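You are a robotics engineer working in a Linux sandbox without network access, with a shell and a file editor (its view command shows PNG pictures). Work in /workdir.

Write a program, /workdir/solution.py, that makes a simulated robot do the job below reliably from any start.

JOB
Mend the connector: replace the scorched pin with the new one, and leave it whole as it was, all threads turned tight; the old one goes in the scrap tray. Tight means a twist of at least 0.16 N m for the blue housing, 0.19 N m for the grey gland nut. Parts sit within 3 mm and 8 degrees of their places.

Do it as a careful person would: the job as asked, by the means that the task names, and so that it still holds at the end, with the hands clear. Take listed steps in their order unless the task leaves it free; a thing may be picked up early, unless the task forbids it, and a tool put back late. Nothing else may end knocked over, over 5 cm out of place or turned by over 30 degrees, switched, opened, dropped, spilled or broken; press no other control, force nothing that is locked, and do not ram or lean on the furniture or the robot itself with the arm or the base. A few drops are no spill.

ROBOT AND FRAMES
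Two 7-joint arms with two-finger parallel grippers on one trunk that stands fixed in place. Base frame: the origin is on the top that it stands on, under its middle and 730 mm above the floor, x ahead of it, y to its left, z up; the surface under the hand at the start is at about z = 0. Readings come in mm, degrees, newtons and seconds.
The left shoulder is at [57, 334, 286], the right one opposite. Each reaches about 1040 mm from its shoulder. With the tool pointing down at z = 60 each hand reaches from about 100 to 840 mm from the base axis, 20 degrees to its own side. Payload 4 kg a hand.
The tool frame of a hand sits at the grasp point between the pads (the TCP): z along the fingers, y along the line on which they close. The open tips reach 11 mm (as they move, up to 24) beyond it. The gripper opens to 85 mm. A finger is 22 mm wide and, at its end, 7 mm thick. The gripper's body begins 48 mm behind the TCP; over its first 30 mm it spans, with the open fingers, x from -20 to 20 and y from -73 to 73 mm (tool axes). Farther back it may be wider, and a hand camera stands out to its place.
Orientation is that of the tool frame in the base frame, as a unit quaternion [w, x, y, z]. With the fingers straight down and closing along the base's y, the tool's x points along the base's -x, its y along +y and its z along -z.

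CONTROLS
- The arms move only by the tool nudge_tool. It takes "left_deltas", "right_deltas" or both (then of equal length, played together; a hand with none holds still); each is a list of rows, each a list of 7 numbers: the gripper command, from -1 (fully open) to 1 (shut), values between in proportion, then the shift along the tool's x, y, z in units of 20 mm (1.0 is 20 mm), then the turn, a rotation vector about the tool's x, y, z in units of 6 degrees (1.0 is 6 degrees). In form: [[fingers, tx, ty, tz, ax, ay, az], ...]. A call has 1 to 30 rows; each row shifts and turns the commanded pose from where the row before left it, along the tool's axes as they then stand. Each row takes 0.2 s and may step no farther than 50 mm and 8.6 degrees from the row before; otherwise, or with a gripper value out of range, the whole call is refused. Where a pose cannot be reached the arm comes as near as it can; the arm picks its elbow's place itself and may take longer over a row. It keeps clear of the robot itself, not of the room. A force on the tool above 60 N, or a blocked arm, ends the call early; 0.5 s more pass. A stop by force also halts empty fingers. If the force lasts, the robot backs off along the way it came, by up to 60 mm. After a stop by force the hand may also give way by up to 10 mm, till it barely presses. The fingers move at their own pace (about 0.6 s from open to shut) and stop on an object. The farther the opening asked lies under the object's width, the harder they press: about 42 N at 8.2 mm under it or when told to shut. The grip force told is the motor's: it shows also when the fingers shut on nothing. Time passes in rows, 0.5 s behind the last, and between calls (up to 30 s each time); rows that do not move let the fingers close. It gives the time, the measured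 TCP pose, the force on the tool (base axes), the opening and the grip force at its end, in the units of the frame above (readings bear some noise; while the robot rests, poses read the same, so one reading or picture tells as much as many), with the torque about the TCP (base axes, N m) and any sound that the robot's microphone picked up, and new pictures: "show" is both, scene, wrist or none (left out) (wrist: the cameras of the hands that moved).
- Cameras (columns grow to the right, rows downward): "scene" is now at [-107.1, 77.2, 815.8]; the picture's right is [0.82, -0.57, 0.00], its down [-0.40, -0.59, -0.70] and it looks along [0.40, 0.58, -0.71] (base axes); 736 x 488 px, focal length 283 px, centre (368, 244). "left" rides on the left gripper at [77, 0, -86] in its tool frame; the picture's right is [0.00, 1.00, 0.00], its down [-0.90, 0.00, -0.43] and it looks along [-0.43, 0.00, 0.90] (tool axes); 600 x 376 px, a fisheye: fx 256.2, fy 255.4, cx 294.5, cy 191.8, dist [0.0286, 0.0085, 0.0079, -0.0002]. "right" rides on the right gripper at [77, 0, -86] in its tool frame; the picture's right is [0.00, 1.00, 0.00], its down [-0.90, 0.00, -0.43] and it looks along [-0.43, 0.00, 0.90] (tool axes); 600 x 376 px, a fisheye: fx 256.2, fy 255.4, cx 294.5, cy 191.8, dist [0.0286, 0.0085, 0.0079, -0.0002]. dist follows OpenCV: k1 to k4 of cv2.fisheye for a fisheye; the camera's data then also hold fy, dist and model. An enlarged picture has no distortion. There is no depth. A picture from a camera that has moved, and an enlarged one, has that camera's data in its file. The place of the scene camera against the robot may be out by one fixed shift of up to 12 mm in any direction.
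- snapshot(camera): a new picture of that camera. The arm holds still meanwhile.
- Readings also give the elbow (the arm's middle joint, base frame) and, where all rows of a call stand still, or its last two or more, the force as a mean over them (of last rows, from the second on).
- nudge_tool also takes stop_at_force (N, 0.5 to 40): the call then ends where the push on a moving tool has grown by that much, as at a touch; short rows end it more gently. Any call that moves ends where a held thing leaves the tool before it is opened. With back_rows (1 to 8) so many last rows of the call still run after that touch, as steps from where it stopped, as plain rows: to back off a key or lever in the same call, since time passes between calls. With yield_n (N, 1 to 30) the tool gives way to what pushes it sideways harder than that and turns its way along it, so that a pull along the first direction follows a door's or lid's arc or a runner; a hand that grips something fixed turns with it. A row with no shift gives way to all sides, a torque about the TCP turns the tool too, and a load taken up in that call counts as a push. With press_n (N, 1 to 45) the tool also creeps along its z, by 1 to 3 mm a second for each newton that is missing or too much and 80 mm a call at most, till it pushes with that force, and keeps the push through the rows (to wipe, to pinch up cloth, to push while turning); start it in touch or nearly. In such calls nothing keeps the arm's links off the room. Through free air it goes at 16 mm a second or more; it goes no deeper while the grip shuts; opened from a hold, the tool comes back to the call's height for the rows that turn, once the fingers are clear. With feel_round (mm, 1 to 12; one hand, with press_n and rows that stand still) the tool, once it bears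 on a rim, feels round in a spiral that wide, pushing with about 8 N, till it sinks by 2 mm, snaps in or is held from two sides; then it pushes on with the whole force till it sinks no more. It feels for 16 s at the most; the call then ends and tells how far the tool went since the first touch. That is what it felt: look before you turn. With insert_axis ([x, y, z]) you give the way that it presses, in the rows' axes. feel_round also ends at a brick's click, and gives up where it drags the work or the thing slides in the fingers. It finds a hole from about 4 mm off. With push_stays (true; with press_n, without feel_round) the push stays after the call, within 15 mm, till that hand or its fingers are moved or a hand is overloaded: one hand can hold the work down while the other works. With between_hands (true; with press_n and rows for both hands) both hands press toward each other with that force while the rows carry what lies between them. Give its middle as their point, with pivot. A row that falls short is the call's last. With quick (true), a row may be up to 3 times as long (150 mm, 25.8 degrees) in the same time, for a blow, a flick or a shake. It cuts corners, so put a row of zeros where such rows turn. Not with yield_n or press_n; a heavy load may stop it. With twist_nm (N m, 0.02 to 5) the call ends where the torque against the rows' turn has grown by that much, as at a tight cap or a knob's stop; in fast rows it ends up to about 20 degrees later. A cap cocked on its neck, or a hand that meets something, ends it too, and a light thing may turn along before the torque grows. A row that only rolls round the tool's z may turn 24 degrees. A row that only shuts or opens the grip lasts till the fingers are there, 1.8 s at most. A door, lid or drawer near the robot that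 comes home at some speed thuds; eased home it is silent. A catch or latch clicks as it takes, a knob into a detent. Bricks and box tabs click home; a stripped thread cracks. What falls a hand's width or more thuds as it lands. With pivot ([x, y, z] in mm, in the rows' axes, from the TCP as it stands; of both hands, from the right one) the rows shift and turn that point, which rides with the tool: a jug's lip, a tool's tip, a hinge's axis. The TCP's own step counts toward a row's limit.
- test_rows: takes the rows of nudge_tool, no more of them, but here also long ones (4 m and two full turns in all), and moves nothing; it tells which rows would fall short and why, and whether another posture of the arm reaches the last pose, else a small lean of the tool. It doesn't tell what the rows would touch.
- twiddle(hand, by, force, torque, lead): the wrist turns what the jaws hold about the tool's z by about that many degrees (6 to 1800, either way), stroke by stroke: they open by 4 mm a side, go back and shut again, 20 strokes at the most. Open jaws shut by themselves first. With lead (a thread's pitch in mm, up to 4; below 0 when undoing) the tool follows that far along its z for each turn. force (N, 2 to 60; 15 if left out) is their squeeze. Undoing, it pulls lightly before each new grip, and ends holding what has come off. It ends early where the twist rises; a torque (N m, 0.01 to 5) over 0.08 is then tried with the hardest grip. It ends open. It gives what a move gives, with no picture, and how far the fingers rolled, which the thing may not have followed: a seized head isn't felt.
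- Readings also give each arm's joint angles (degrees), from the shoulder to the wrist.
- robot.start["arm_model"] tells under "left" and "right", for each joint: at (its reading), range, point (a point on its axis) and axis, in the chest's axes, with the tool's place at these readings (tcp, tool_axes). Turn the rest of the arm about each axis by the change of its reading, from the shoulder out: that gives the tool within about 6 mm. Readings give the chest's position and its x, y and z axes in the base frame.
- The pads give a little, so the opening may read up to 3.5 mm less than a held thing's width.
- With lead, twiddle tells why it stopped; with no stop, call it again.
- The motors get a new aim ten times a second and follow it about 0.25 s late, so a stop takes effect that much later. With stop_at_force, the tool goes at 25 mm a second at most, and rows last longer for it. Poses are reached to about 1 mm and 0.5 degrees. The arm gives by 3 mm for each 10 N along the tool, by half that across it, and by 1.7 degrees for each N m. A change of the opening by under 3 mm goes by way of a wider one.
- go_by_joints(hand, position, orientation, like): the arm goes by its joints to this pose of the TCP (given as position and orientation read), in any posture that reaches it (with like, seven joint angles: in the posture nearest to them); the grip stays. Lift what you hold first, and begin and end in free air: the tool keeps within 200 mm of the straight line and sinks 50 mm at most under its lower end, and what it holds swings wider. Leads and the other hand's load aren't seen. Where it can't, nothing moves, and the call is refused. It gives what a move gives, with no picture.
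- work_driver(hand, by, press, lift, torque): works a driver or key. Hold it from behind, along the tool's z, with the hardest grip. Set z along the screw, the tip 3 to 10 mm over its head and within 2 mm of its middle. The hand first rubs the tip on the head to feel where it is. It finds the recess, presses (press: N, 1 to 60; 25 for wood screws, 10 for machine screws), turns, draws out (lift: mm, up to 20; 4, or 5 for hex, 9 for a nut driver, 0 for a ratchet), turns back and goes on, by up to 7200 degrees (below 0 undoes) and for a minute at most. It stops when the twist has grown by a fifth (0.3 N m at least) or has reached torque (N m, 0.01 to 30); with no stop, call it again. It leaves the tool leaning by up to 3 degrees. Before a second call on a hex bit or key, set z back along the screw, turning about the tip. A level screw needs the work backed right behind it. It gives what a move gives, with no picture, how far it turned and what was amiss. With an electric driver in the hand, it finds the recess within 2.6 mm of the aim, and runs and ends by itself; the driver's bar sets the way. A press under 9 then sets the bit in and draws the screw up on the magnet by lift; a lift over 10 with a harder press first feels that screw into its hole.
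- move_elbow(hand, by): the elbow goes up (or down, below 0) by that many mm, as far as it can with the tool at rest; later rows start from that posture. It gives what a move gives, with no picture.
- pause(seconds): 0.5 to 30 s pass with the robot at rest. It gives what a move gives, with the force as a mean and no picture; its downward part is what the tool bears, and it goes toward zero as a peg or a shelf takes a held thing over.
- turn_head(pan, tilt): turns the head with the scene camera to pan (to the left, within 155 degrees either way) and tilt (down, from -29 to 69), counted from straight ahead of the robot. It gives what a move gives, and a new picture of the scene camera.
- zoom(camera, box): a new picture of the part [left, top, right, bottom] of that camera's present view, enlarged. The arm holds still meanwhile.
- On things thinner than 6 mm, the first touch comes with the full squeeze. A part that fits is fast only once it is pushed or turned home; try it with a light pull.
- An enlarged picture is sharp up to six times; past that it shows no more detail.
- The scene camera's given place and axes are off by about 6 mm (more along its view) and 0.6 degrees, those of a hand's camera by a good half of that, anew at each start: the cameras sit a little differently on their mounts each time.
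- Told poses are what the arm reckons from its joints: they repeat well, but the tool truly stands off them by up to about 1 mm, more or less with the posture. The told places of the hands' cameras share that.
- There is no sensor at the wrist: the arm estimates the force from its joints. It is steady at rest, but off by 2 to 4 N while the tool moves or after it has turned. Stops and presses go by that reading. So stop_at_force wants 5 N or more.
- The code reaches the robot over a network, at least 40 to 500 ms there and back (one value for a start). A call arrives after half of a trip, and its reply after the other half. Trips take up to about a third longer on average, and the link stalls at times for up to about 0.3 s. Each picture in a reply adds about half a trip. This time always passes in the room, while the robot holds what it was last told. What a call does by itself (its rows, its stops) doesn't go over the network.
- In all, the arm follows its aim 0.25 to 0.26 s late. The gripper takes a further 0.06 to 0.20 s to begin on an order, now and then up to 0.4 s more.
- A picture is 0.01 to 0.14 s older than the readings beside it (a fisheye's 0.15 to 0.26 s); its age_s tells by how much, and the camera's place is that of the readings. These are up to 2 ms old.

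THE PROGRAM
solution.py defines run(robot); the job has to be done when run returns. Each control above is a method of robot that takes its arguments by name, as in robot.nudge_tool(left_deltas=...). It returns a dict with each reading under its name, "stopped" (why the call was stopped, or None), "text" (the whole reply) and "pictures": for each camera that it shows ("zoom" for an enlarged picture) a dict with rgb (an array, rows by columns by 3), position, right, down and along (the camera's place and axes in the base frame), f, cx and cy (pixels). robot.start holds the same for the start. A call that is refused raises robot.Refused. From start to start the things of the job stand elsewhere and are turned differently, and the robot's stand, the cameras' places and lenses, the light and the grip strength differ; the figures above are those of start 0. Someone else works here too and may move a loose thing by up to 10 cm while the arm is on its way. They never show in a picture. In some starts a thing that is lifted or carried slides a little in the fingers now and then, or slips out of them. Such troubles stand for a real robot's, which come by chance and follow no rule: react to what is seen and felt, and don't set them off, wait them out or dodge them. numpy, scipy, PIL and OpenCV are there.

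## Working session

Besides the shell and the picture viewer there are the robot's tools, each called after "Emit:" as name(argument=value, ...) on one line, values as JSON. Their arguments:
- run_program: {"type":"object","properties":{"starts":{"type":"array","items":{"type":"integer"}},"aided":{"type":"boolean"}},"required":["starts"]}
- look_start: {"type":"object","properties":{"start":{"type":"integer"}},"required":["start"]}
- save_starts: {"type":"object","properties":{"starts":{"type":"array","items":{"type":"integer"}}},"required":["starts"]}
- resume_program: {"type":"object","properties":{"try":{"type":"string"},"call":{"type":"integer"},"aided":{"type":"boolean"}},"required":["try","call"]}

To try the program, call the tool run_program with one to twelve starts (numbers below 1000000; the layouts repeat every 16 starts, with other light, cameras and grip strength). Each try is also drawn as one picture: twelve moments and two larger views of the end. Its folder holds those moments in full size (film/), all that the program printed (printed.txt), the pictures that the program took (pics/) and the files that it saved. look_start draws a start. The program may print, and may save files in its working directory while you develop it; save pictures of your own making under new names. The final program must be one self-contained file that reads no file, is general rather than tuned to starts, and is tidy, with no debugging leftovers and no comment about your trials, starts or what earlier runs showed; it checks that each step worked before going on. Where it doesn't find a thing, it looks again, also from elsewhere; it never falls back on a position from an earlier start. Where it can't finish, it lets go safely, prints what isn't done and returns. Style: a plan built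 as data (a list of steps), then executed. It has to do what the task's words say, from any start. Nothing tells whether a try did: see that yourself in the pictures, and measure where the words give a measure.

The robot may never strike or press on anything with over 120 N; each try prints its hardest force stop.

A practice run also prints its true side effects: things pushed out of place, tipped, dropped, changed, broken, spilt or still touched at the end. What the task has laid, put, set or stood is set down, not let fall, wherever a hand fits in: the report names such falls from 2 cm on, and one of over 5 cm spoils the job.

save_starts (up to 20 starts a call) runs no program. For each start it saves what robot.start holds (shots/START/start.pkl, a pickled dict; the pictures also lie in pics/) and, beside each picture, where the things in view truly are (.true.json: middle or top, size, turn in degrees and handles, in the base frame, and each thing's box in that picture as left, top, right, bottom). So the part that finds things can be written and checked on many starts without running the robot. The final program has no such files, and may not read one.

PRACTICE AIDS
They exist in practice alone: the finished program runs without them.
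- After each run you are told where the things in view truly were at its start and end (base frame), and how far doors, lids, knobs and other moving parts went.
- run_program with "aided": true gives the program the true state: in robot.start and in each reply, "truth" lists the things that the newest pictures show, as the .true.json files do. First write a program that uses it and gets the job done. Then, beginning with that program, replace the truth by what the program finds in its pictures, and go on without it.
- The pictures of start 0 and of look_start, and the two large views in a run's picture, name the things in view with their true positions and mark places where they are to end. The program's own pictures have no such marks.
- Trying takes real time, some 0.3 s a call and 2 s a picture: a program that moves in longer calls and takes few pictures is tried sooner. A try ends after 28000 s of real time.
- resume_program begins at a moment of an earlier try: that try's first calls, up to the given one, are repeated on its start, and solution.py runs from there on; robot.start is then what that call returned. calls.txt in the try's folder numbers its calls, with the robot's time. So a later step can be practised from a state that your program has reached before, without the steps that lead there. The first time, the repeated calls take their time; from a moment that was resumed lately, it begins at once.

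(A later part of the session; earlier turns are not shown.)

View /workdir/tmp/all_left.png

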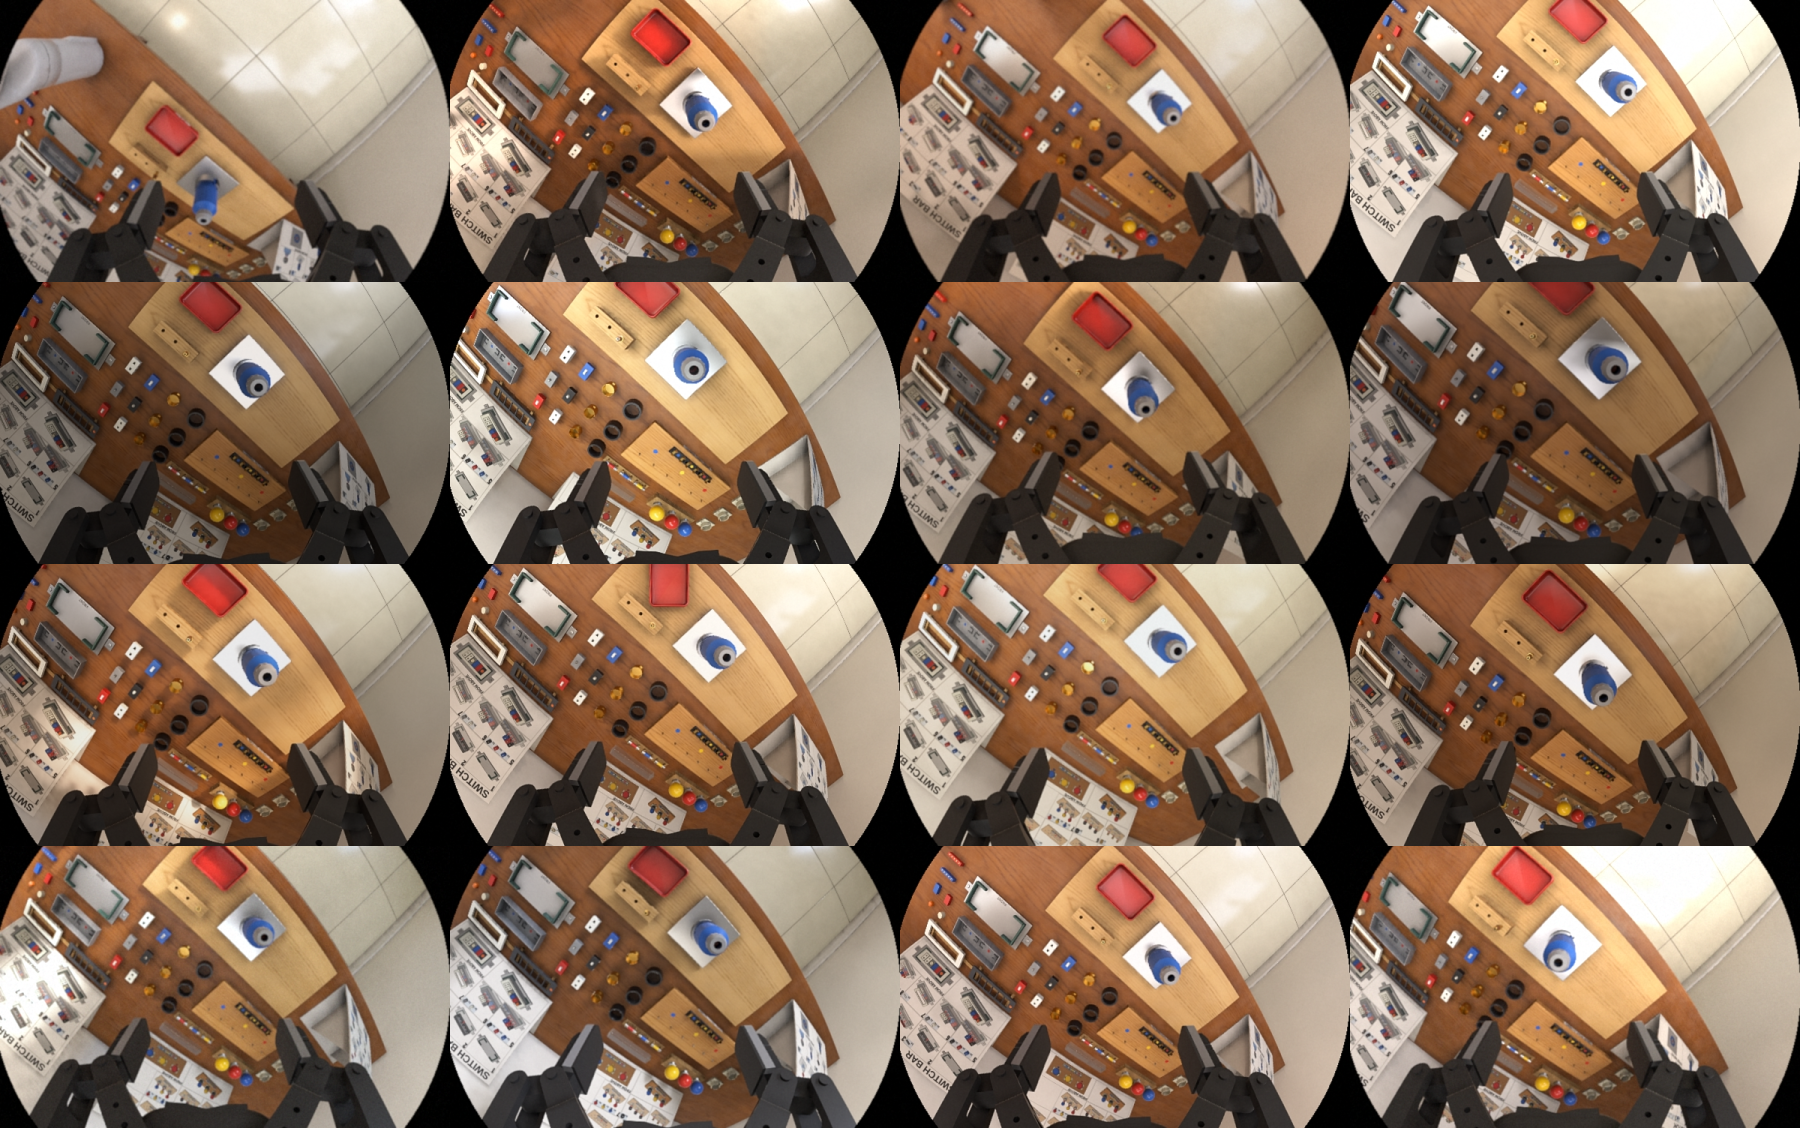

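View /workdir/tmp/all_scene.png

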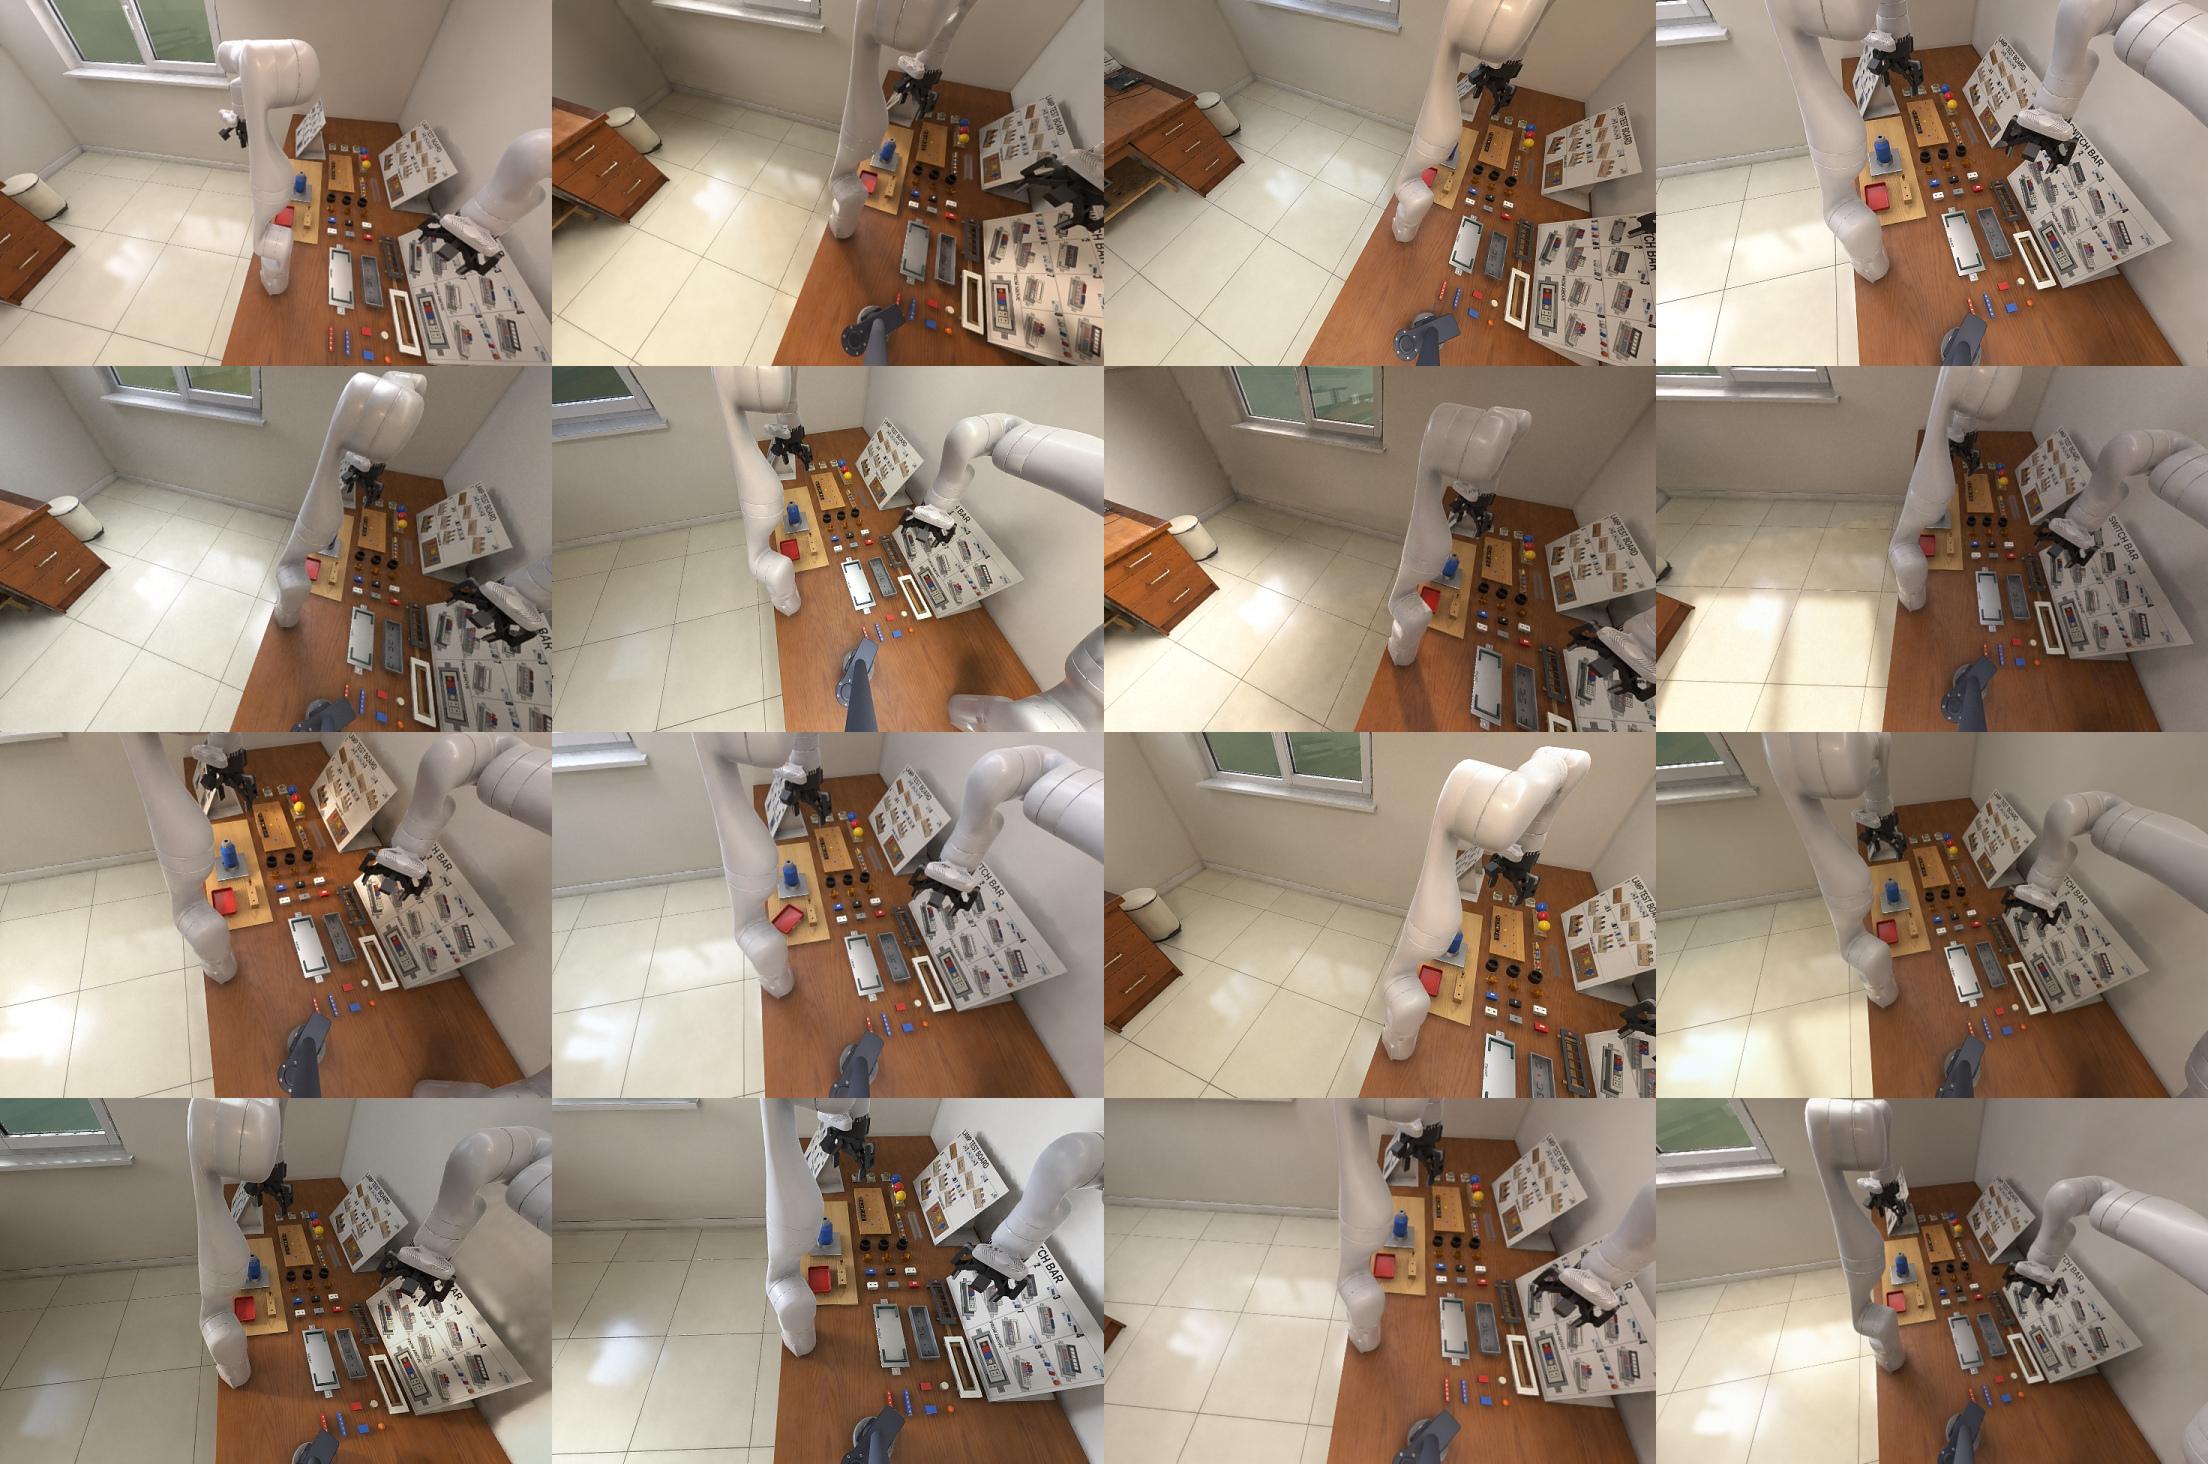

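```bash
cd /workdir; mkdir -p dev; cat > dev/lib.py <<'EOF'
import json, math, time
import numpy as np, cv2
from scipy.spatial.transform import Rotation as Rot

def quat_R(q):
    return Rot.from_quat([q[1], q[2], q[3], q[0]]).as_matrix()
def R_quat(R):
    q = Rot.from_matrix(R).as_quat()
    return [float(q[3]), float(q[0]), float(q[1]), float(q[2])]
def Rz(d): return Rot.from_euler('z', d, degrees=True).as_matrix()
def Ry(d): return Rot.from_euler('y', d, degrees=True).as_matrix()
def Rx(d): return Rot.from_euler('x', d, degrees=True).as_matrix()
DOWN = np.diag([-1., 1., -1.])
def down(yaw, pitch=0.):
    return Rz(yaw) @ DOWN @ Ry(pitch)
def grip_cmd(w): return float(np.clip(1 - 2 * w / 85., -1, 1))

class Arm:
    def __init__(s, robot, hand='left'):
        s.robot = robot; s.hand = hand; s.r = robot.start; s.g = -1.; s.n = 0
        if s.r[hand + '_grasp_force'] > 3: s.g = 1.
        else: s.g = grip_cmd(s.r[hand + '_width'])
    @property
    def p(s): return np.array(s.r[s.hand + '_position'], float)
    @property
    def R(s): return quat_R(s.r[s.hand + '_orientation'])
    @property
    def f(s): return np.array(s.r[s.hand + '_force'], float)
    @property
    def m(s): return np.array(s.r[s.hand + '_moment'], float)
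    @property
    def w(s): return s.r[s.hand + '_width']
    def log(s, tag):
        r = s.r; h = s.hand; R = s.R
        yaw = math.degrees(math.atan2(-R[0, 1], R[1, 1]))
        print(f"[{tag}] t={r['clock']:.1f} p={r[h+'_position']} yaw={yaw:.1f} z={np.round(R[:,2],3)} f={r[h+'_force']} m={r[h+'_moment']} w={r[h+'_width']} gf={r[h+'_grasp_force']} j={r[h+'_joint angles']} stop={r['stopped']}")
        extra = [l for l in r['text'].split('\n') if not l.startswith(('clock', 'left_', 'right_', 'chest', 'head pan'))]
        if extra: print('     >>', ' | '.join(extra))
    def call(s, name, tag=None, **k):
        r = getattr(s.robot, name)(**k)
        if s.hand + '_position' in r: s.r = r
        s.log(tag or name)
        return r
    def rows(s, rows, tag='rows', **k):
        for i in range(0, len(rows), 30):
            r = s.call('nudge_tool', tag, **{s.hand + '_deltas': [[float(x) for x in row] for row in rows[i:i + 30]]}, **k)
            if r['stopped']: break
        return r
    def plan(s, p0, R0, p1, R1, g, step=30., astep=8.):
        rv = Rot.from_matrix(R0.T @ R1).as_rotvec(degrees=True)
        d = np.array(p1, float) - p0
        n = max(1, int(math.ceil(max(np.linalg.norm(d) / step, np.linalg.norm(rv) / astep))))
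        out = []; Rc = R0
        for i in range(n):
            out.append([g, *(Rc.T @ d / n / 20), *(rv / n / 6)])
            Rc = Rc @ Rot.from_rotvec(rv / n, degrees=True).as_matrix()
        return out
    def go(s, p=None, R=None, g=None, step=30., astep=8., tag='go', **k):
        if g is not None: s.g = g
        p = s.p if p is None else p; R = s.R if R is None else R
        return s.rows(s.plan(s.p, s.R, p, R, s.g, step, astep), tag, **k)
    def grip(s, g, tag='grip', **k):
        s.g = g
        return s.rows([[g, 0, 0, 0, 0, 0, 0]], tag, **k)
    def save(s, pic, name):
        cv2.imwrite(name + '.png', pic['rgb'][:, :, ::-1])
        json.dump({k: (v.tolist() if hasattr(v, 'tolist') else v) for k, v in pic.items() if k != 'rgb'}, open(name + '.json', 'w'))
    def snap(s, cam=None):
        cam = cam or s.hand
        r = s.robot.snapshot(camera=cam)
        return r['pictures'][cam]
    def zoom(s, box, cam=None):
        r = s.robot.zoom(camera=cam or s.hand, box=[int(round(b)) for b in box])
        return r['pictures']['zoom']

def project(pic, P):
    P = np.asarray(P, float) - np.asarray(pic['position'])
    x = P @ np.asarray(pic['right']); y = P @ np.asarray(pic['down']); z = P @ np.asarray(pic['along'])
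    if pic.get('model') == 'fisheye':
        r = np.hypot(x, y); th = np.arctan2(r, z); k = pic['dist']
        td = th * (1 + k[0] * th**2 + k[1] * th**4 + k[2] * th**6 + k[3] * th**8)
        sc = td / np.maximum(r, 1e-9)
        return np.stack([pic['cx'] + pic['f'] * x * sc, pic['cy'] + pic['fy'] * y * sc], -1)
    return np.stack([pic['cx'] + pic['f'] * x / z, pic['cy'] + pic.get('fy', pic['f']) * y / z], -1)
def ray(pic, uv):
    uv = np.asarray(uv, float)
    x = (uv[..., 0] - pic['cx']) / pic['f']; y = (uv[..., 1] - pic['cy']) / pic.get('fy', pic['f'])
    if pic.get('model') == 'fisheye':
        td = np.hypot(x, y); th = td.copy(); k = pic['dist']
        for _ in range(8): th = td / (1 + k[0] * th**2 + k[1] * th**4 + k[2] * th**6 + k[3] * th**8)
        sc = np.sin(th) / np.maximum(td, 1e-9); x, y, z = x * sc, y * sc, np.cos(th)
    else: z = np.ones_like(x)
    d = x[..., None] * np.asarray(pic['right']) + y[..., None] * np.asarray(pic['down']) + z[..., None] * np.asarray(pic['along'])
    return d / np.linalg.norm(d, axis=-1, keepdims=True)
def on_plane(pic, uv, z):
    d = ray(pic, uv); o = np.asarray(pic['position'])
    return o + d * ((z - o[2]) / d[..., 2])[..., None]
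def load(name):
    name = name[:-4] if name.endswith('.png') else name
    p = json.load(open(name + '.json')); p = {k: (np.array(v) if isinstance(v, list) else v) for k, v in p.items()}
    p['rgb'] = cv2.imread(name + '.png')[:, :, ::-1].copy()
    return p
def zoom_at(a, pic, P, half, cam=None):
    u, v = project(pic, P); h, w = pic['rgb'].shape[:2]
    hw = half; hh = half
    u = np.clip(u, hw, w - hw); v = np.clip(v, hh, h - hh)
    return a.zoom([u - hw, v - hh, u + hw, v + hh], cam)
EOF
cat > dev/e1.py <<'EOF'
def run(robot):
    a = Arm(robot)
    C = np.array([400., 548, 0])
    U = np.array([1, 1, 0]) / 2**.5; V = np.array([-1, 1, 0]) / 2**.5
    a.go(C + U * 40 + [0, 0, 300], down(45))
    pic = a.snap()
    a.go(C + U * 120 + [0, 0, 260], down(45, -45))
    pic = a.snap()
    a.zoom([150, 0, 450, 260])
    a.go(C + U * 40 + [0, 0, 300], down(45))
    a.go(C - U * 100 + [0, 0, 200], down(45))
    pic = a.snap()
    zoom_at(a, pic, C + [0, 0, 90], 70)
    zoom_at(a, pic, [354, 424, 50], 50)
EOF
cat > build.sh <<'EOF'
#!/bin/bash
cat "$@" > /workdir/solution.py
EOF
chmod +x build.sh; ./build.sh dev/lib.py dev/e1.py
```

```text
(no output)
```

Emit:
run_program(starts=[1], aided=true)

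```text
start 1: the program ran to its end; ended at 8 s after 10 calls; force stops 0; side effects: none; picture: runs/003_start1/film.png
truly, at the start (base frame, mm): new pin middle [354.0, 424.0, 43.0], turned -135.0 degrees; black cord clamp middle [400.0, 548.0, 119.0], turned -135.0 degrees; blue shroud middle [399.0, 548.0, 49.0], turned -135.0 degrees; blue housing middle [400.0, 548.0, 105.0], turned -135.0 degrees; grey gland nut middle [400.0, 548.0, 143.0], turned -135.0 degrees; scrap top [251.0, 470.0, 14.0], turned -135.0 degrees; steel holder middle [400.0, 548.0, 28.0], turned -135.0 degrees; repair work board middle [400.0, 548.0, 20.0], turned -135.0 degrees; scrap tray middle [251.0, 470.0, 21.0], turned -135.0 degrees; black skirt ring middle [509.0, 431.0, 14.0], turned -135.0 degrees; brass lamp shell middle [460.0, 382.0, 13.0], turned -135.0 degrees; blue switch module middle [417.0, 332.0, 13.0], turned -135.0 degrees; switch bar leaflet middle [513.0, -103.0, 133.0], turned -135.0 degrees; grey back box middle [346.0, 64.0, 13.0], turned -135.0 degrees; white outlet module middle [375.0, 290.0, 11.0], turned -135.0 degrees; black skirt ring middle [562.0, 378.0, 14.0], turned -135.0 degrees
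truly, at the end (base frame, mm): new pin middle [354.0, 424.0, 43.0], turned -135.0 degrees; blue shroud middle [399.0, 548.0, 49.0], turned -135.0 degrees; blue housing middle [400.0, 548.0, 105.0], turned -135.0 degrees; grey gland nut middle [400.0, 548.0, 143.0], turned -135.0 degrees; scrap top [251.0, 470.0, 14.0], turned -135.0 degrees; scrap tray middle [251.0, 470.0, 21.0], turned -135.0 degrees; steel holder middle [400.0, 548.0, 28.0], turned -135.0 degrees; repair work board middle [400.0, 548.0, 20.0], turned -135.0 degrees; brass lamp shell middle [460.0, 382.0, 13.0], turned -135.0 degrees; blue switch module middle [417.0, 332.0, 13.0], turned -135.0 degrees; black skirt ring middle [509.0, 431.0, 14.0], turned -135.0 degrees; white outlet module middle [375.0, 290.0, 11.0], turned -135.0 degrees; brass lamp shell middle [513.0, 329.0, 13.0], turned -135.0 degrees; black pilot module middle [470.0, 279.0, 14.0], turned -135.0 degrees; black skirt ring middle [562.0, 378.0, 14.0], turned -135.0 degrees; grey dimmer module middle [428.0, 237.0, 14.0], turned -135.0 degrees
[go] t=1.8 p=[428.3, 576.7, 300.9] yaw=44.8 z=[-0.004 -0.002 -1.   ] f=[0.1, 1.8, 0.1] m=[-0.54, 0.18, -0.16] w=85.2 gf=0.1 j=[-3.1, 22.6, 45.8, 85.3, -16.2, 79.1, -175.1] stop=None
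     >> left joints allow a turn about the tool's z of: [360.0, -40.0]
[go] t=4.1 p=[484.1, 633.1, 260.3] yaw=45.2 z=[ 0.502  0.503 -0.703] f=[0.9, -0.2, 0.0] m=[-0.08, 0.47, -0.04] w=85.2 gf=0.1 j=[10.4, 13.7, 47.4, 124.5, -33.5, 1.8, -160.0] stop=None
     >> left joints allow a turn about the tool's z of: [360.0, -60.0]
[go] t=6.4 p=[428.6, 575.8, 300.0] yaw=45.0 z=[-0.003  0.003 -1.   ] f=[3.0, 0.3, 0.9] m=[-0.11, 0.63, -0.11] w=85.2 gf=0.0 j=[6.8, 27.4, 63.7, 86.1, -24.5, 81.7, -167.2] stop=None
     >> left joints allow a turn about the tool's z of: [360.0, -40.0]
[go] t=8.1 p=[329.3, 477.8, 199.6] yaw=45.0 z=[ 0.004 -0.    -1.   ] f=[2.1, 0.7, 0.3] m=[-0.1, 0.61, -0.16] w=85.2 gf=0.2 j=[36.7, 25.6, 89.0, 121.6, -29.7, 61.3, -157.5] stop=None
     >> left joints allow a turn about the tool's z of: [360.0, -40.0]
```

```bash
cd /workdir; ls runs/003_start1 runs/003_start1/pics; cat runs/003_start1/calls.txt | cut -c1-200; cat runs/003_start1/pics/*zoom*.json
```

```text
runs/003_start1:
calls.txt
film
film.png
pics
printed.txt
solution.py

runs/003_start1/pics:
000_left.json
000_left.png
000_right.json
000_right.png
000_scene.json
000_scene.png
002_left.json
002_left.png
004_left.json
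004_left.png
005_zoom.json
005_zoom.png
009_left.json
009_left.png
010_zoom.json
010_zoom.png
011_zoom.json
011_zoom.png
1 1.8 s nudge_tool
2 1.9 s snapshot
3 4.1 s nudge_tool
4 4.1 s snapshot
5 4.2 s zoom
6 6.4 s nudge_tool
7 8.1 s nudge_tool
8 8.2 s snapshot
9 8.3 s zoom
10 8.4 s zoom
{"position": [402.1, 551.2, 265.9], "right": [-0.7089, 0.7053, -0.0052], "down": [0.2295, 0.2375, 0.9439], "along": [0.6669, 0.6679, -0.3303], "f": 371.2, "cx": 285.8, "cy": 437.0, "age_s": 0.155}{"position": [274.6, 423.4, 285.2], "right": [-0.7077, 0.7065, -0.0033], "down": [0.6371, 0.6401, 0.4294], "along": [0.3054, 0.3018, -0.9031], "f": 959.0, "cx": 302.1, "cy": -15.8, "age_s": 0.178}{"position": [274.6, 423.4, 285.3], "right": [-0.708, 0.7062, -0.0031], "down": [0.6371, 0.6404, 0.4289], "along": [0.3048, 0.3018, -0.9033], "f": 1366.9, "cx": 639.7, "cy": 614.2, "age_s": 0.165}
```

View /workdir/runs/003_start1/pics/005_zoom.png

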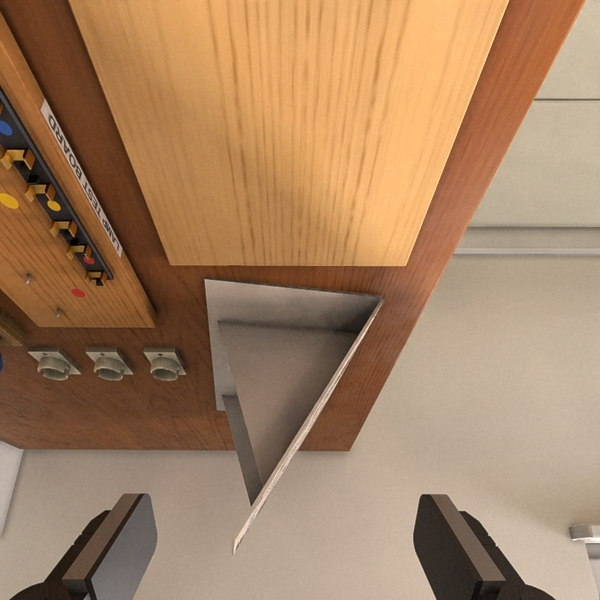

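View /workdir/runs/003_start1/pics/004_left.png

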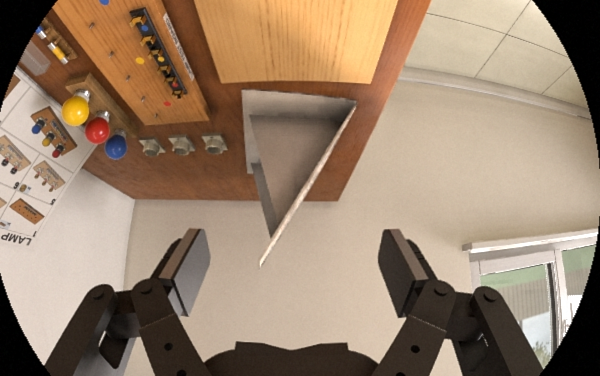

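View /workdir/runs/003_start1/pics/010_zoom.png

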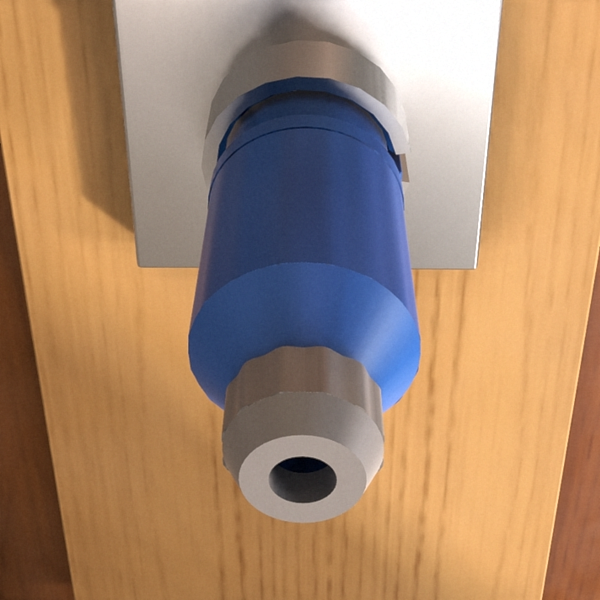

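View /workdir/runs/003_start1/pics/011_zoom.png

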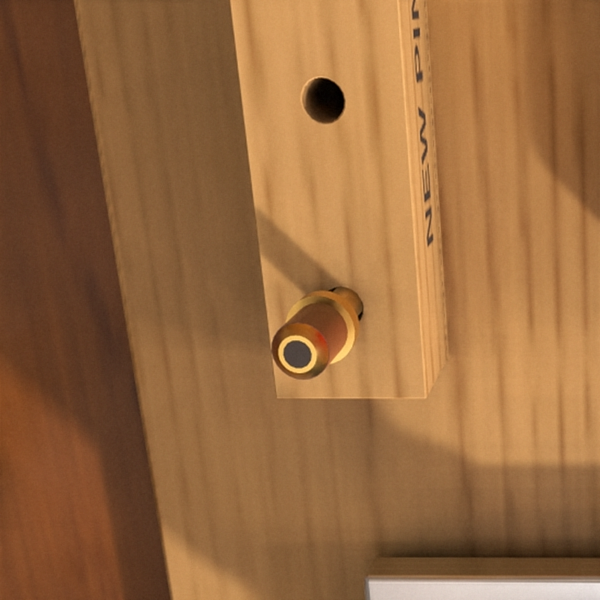

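```bash
cd /workdir; cat > dev/e1.py <<'EOF'
def run(robot):
    a = Arm(robot)
    C = np.array([400., 548, 0])
    U = np.array([1, 1, 0]) / 2**.5; V = np.array([-1, 1, 0]) / 2**.5
    a.go(C + U * 150 + V * 200 + [0, 0, 350], down(0))
    a.go(C + U * 390 + V * 200 + [0, 0, 200], down(-45, -35))
    pic = a.snap()
    L = C + U * 390 + V * 30 + [0, 0, 100]
    zoom_at(a, pic, L, 130)
    for du in (-50, 50):
        for dz in (-50, 50):
            zoom_at(a, pic, L + U * du + [0, 0, dz], 60)
    a.go(C + U * 0 + V * 120 + [0, 0, 130], down(-45, -55))
    pic = a.snap()
    zoom_at(a, pic, C + [0, 0, 90], 110)
    zoom_at(a, pic, [354, 424, 50], 40)
EOF
./build.sh dev/lib.py dev/e1.py
```

```text
(no output)
```

Emit:
run_program(starts=[1])

```text
start 1: the program ran to its end; ended at 10 s after 12 calls; force stops 0; side effects: none; picture: runs/004_start1/film.png
truly, at the start (base frame, mm): new pin middle [354.0, 424.0, 43.0], turned -135.0 degrees; black cord clamp middle [400.0, 548.0, 119.0], turned -135.0 degrees; blue shroud middle [399.0, 548.0, 49.0], turned -135.0 degrees; blue housing middle [400.0, 548.0, 105.0], turned -135.0 degrees; grey gland nut middle [400.0, 548.0, 143.0], turned -135.0 degrees; scrap top [251.0, 470.0, 14.0], turned -135.0 degrees; steel holder middle [400.0, 548.0, 28.0], turned -135.0 degrees; repair work board middle [400.0, 548.0, 20.0], turned -135.0 degrees; scrap tray middle [251.0, 470.0, 21.0], turned -135.0 degrees; black skirt ring middle [509.0, 431.0, 14.0], turned -135.0 degrees; brass lamp shell middle [460.0, 382.0, 13.0], turned -135.0 degrees; blue switch module middle [417.0, 332.0, 13.0], turned -135.0 degrees; switch bar leaflet middle [513.0, -103.0, 133.0], turned -135.0 degrees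; grey back box middle [346.0, 64.0, 13.0], turned -135.0 degrees; white outlet module middle [375.0, 290.0, 11.0], turned -135.0 degrees; black skirt ring middle [562.0, 378.0, 14.0], turned -135.0 degrees
truly, at the end (base frame, mm): new pin middle [354.0, 424.0, 43.0], turned -135.0 degrees; blue shroud middle [399.0, 548.0, 49.0], turned -135.0 degrees; blue housing middle [400.0, 548.0, 105.0], turned -135.0 degrees; grey gland nut middle [400.0, 548.0, 143.0], turned -135.0 degrees; scrap top [251.0, 470.0, 14.0], turned -135.0 degrees; steel holder middle [400.0, 548.0, 28.0], turned -135.0 degrees; repair work board middle [400.0, 548.0, 20.0], turned -135.0 degrees; scrap tray middle [251.0, 470.0, 21.0], turned -135.0 degrees; black skirt ring middle [509.0, 431.0, 14.0], turned -135.0 degrees; brass lamp shell middle [460.0, 382.0, 13.0], turned -135.0 degrees; blue switch module middle [417.0, 332.0, 13.0], turned -135.0 degrees; white outlet module middle [375.0, 290.0, 11.0], turned -135.0 degrees; black skirt ring middle [562.0, 378.0, 14.0], turned -135.0 degrees; brass lamp shell middle [513.0, 329.0, 13.0], turned -135.0 degrees; switch bar leaflet middle [513.0, -103.0, 133.0], turned -135.0 degrees; grey back box middle [346.0, 64.0, 13.0], turned -135.0 degrees
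[go] t=2.8 p=[364.2, 795.5, 349.4] yaw=-0.1 z=[-0.002 -0.004 -1.   ] f=[0.6, -2.4, -1.0] m=[0.28, -0.02, -0.23] w=85.2 gf=0.1 j=[-42.0, 37.4, 36.0, 49.9, -21.1, 98.1, -110.9] stop=None
     >> left joints allow a turn about the tool's z of: [310.0, -70.0]
[go] t=5.4 p=[450.9, 881.6, 274.5] yaw=-22.7 z=[ 0.263 -0.168 -0.95 ] f=[-1.2, -1.3, -0.6] m=[0.15, -0.44, -0.01] w=85.2 gf=0.2 j=[-62.3, 65.7, 22.0, 3.4, -41.1, 112.0, -101.4] stop=None
     >> left hand out of reach, approached as far as the arm can: row 6 (row 6: joint 4 at its end (1 is at the shoulder); short by 26.0 mm and 5.0 degrees) | left joints allow a turn about the tool's z of: [270.0, -70.0]
[go] t=9.6 p=[314.7, 633.5, 130.6] yaw=-45.1 z=[ 0.577 -0.578 -0.577] f=[-1.8, -0.7, -4.0] m=[-0.02, -0.64, 0.11] w=85.2 gf=0.0 j=[-75.5, 47.9, 8.9, 98.2, -46.5, 82.2, -23.4] stop=None
     >> left joints allow a turn about the tool's z of: [300.0, -170.0]
```

```bash
cd /workdir; ls runs/004_start1/pics | grep png; cat > dev/mont.py <<'EOF'
import sys,cv2,numpy as np
out=sys.argv[1]; cols=int(sys.argv[2]); size=int(sys.argv[3]); fs=sys.argv[4:]
ims=[]
for f in fs:
    i=cv2.imread(f); h,w=i.shape[:2]; s=size/max(h,w)
    i=cv2.resize(i,None,fx=s,fy=s,interpolation=cv2.INTER_AREA if s<1 else cv2.INTER_CUBIC)
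    cv2.putText(i,'/'.join(f.split('/')[-3::2])[:-4],(3,14),0,0.45,(0,255,0),1)
    ims.append(i)
H=max(i.shape[0] for i in ims); W=max(i.shape[1] for i in ims)
rows=(len(ims)+cols-1)//cols
c=np.zeros((rows*H,cols*W,3),np.uint8)
for k,i in enumerate(ims): c[k//cols*H:k//cols*H+i.shape[0],k%cols*W:k%cols*W+i.shape[1]]=i
cv2.imwrite(out,c)
EOF
python3 dev/mont.py tmp/m.png 3 600 runs/004_start1/pics/00[3-9]*.png runs/004_start1/pics/01*.png
```

```text
000_left.png
000_right.png
000_scene.png
004_left.png
005_zoom.png
006_zoom.png
007_zoom.png
008_zoom.png
009_zoom.png
011_left.png
012_zoom.png
013_zoom.png
```

View /workdir/tmp/m.png

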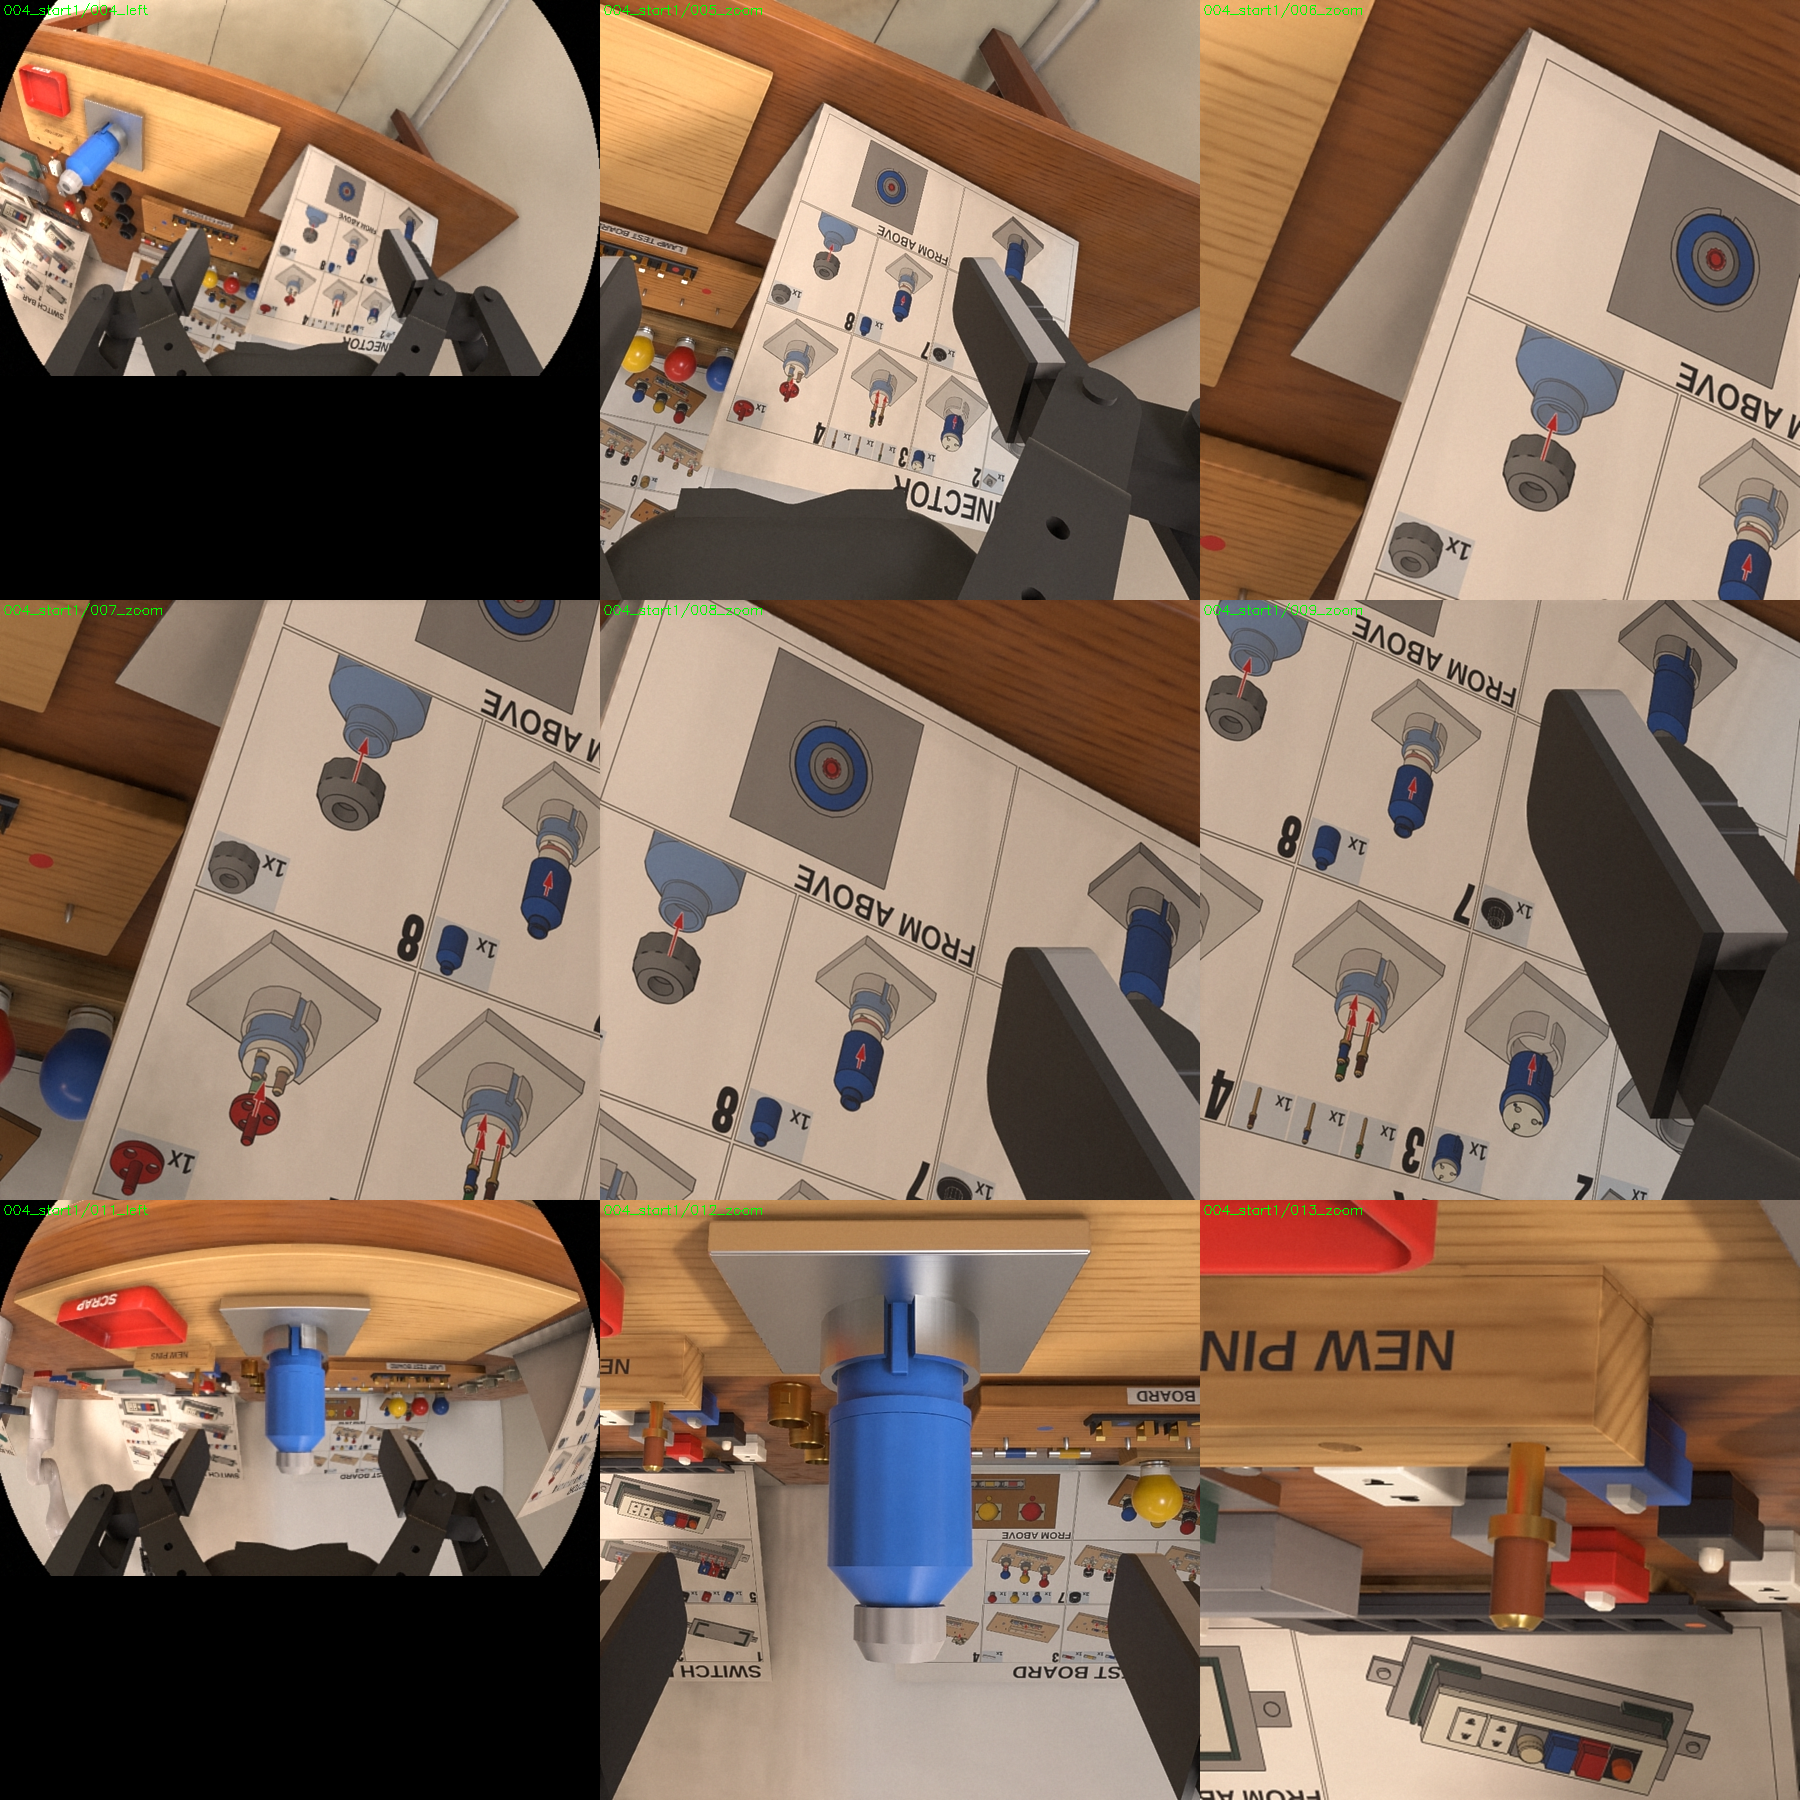

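```bash
cd /workdir; cat > dev/e1.py <<'EOF'
def run(robot):
    a = Arm(robot)
    C = np.array([400., 548, 0])
    U = np.array([1, 1, 0]) / 2**.5; V = np.array([-1, 1, 0]) / 2**.5
    a.go(C + U * 150 + V * 200 + [0, 0, 350], down(0))
    a.go(C + U * 290 + V * 130 + [0, 0, 300], down(-15, -35))
    pic = a.snap()
    L = C + U * 390 + V * 30 + [0, 0, 110]
    zoom_at(a, pic, L, 130)
    for du in (-50, 50):
        for dz in (-40, 30):
            zoom_at(a, pic, L + U * du + [0, 0, dz] - V * dz * .4, 55)
EOF
./build.sh dev/lib.py dev/e1.py
```

```text
(no output)
```

Emit:
run_program(starts=[1])

```text
start 1: the program ran to its end; ended at 5 s after 8 calls; force stops 0; side effects: none; picture: runs/005_start1/film.png
truly, at the start (base frame, mm): new pin middle [354.0, 424.0, 43.0], turned -135.0 degrees; black cord clamp middle [400.0, 548.0, 119.0], turned -135.0 degrees; blue shroud middle [399.0, 548.0, 49.0], turned -135.0 degrees; blue housing middle [400.0, 548.0, 105.0], turned -135.0 degrees; grey gland nut middle [400.0, 548.0, 143.0], turned -135.0 degrees; scrap top [251.0, 470.0, 14.0], turned -135.0 degrees; steel holder middle [400.0, 548.0, 28.0], turned -135.0 degrees; repair work board middle [400.0, 548.0, 20.0], turned -135.0 degrees; scrap tray middle [251.0, 470.0, 21.0], turned -135.0 degrees; black skirt ring middle [509.0, 431.0, 14.0], turned -135.0 degrees; brass lamp shell middle [460.0, 382.0, 13.0], turned -135.0 degrees; blue switch module middle [417.0, 332.0, 13.0], turned -135.0 degrees; switch bar leaflet middle [513.0, -103.0, 133.0], turned -135.0 degrees; grey back box middle [346.0, 64.0, 13.0], turned -135.0 degrees; white outlet module middle [375.0, 290.0, 11.0], turned -135.0 degrees; black skirt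 ring middle [562.0, 378.0, 14.0], turned -135.0 degrees
truly, at the end (base frame, mm): new pin middle [354.0, 424.0, 43.0], turned -135.0 degrees; blue shroud middle [399.0, 548.0, 49.0], turned -135.0 degrees; blue housing middle [400.0, 548.0, 105.0], turned -135.0 degrees; grey gland nut middle [400.0, 548.0, 143.0], turned -135.0 degrees; scrap top [251.0, 470.0, 14.0], turned -135.0 degrees; connector leaflet middle [738.0, 867.0, 124.0], turned -143.0 degrees; switch bar leaflet middle [513.0, -103.0, 133.0], turned -135.0 degrees; grey back box middle [346.0, 64.0, 13.0], turned -135.0 degrees; black grid middle [488.0, 78.0, 15.0], turned -135.0 degrees; frame rest middle [410.0, 0.0, 5.0], turned -135.0 degrees; white face plate middle [332.0, -78.0, 15.0], turned -135.0 degrees; steel holder middle [400.0, 548.0, 28.0], turned -135.0 degrees; red switch module middle [481.0, 184.0, 13.0], turned -135.0 degrees; grey dimmer module middle [428.0, 237.0, 14.0], turned -135.0 degrees; cream dimmer knob middle [247.0, -71.0, 8.0], turned -135.0 degrees; red rocker middle [209.0, -32.0, 6.0], turned -135.0 degrees
[go] t=2.8 p=[364.2, 795.5, 349.4] yaw=-0.1 z=[-0.002 -0.004 -1.   ] f=[0.6, -2.4, -1.0] m=[0.28, -0.02, -0.23] w=85.2 gf=0.1 j=[-42.0, 37.4, 36.0, 49.9, -21.1, 98.1, -110.9] stop=None
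     >> left joints allow a turn about the tool's z of: [310.0, -70.0]
[go] t=4.7 p=[513.1, 845.5, 301.7] yaw=-14.9 z=[ 0.553 -0.142 -0.821] f=[-1.3, -0.9, -2.2] m=[0.19, -0.47, 0.0] w=85.2 gf=0.2 j=[-56.6, 48.2, 19.1, 44.8, -48.8, 85.7, -93.2] stop=None
     >> left joints allow a turn about the tool's z of: [280.0, -80.0]
```

```bash
cd /workdir; python3 dev/mont.py tmp/m.png 3 600 runs/005_start1/pics/00[3-9]*.png; python3 -c "
import cv2
i=cv2.imread('tmp/m.png'); cv2.imwrite('tmp/m.png',i[::-1,::-1])"
```

```text
(no output)
```

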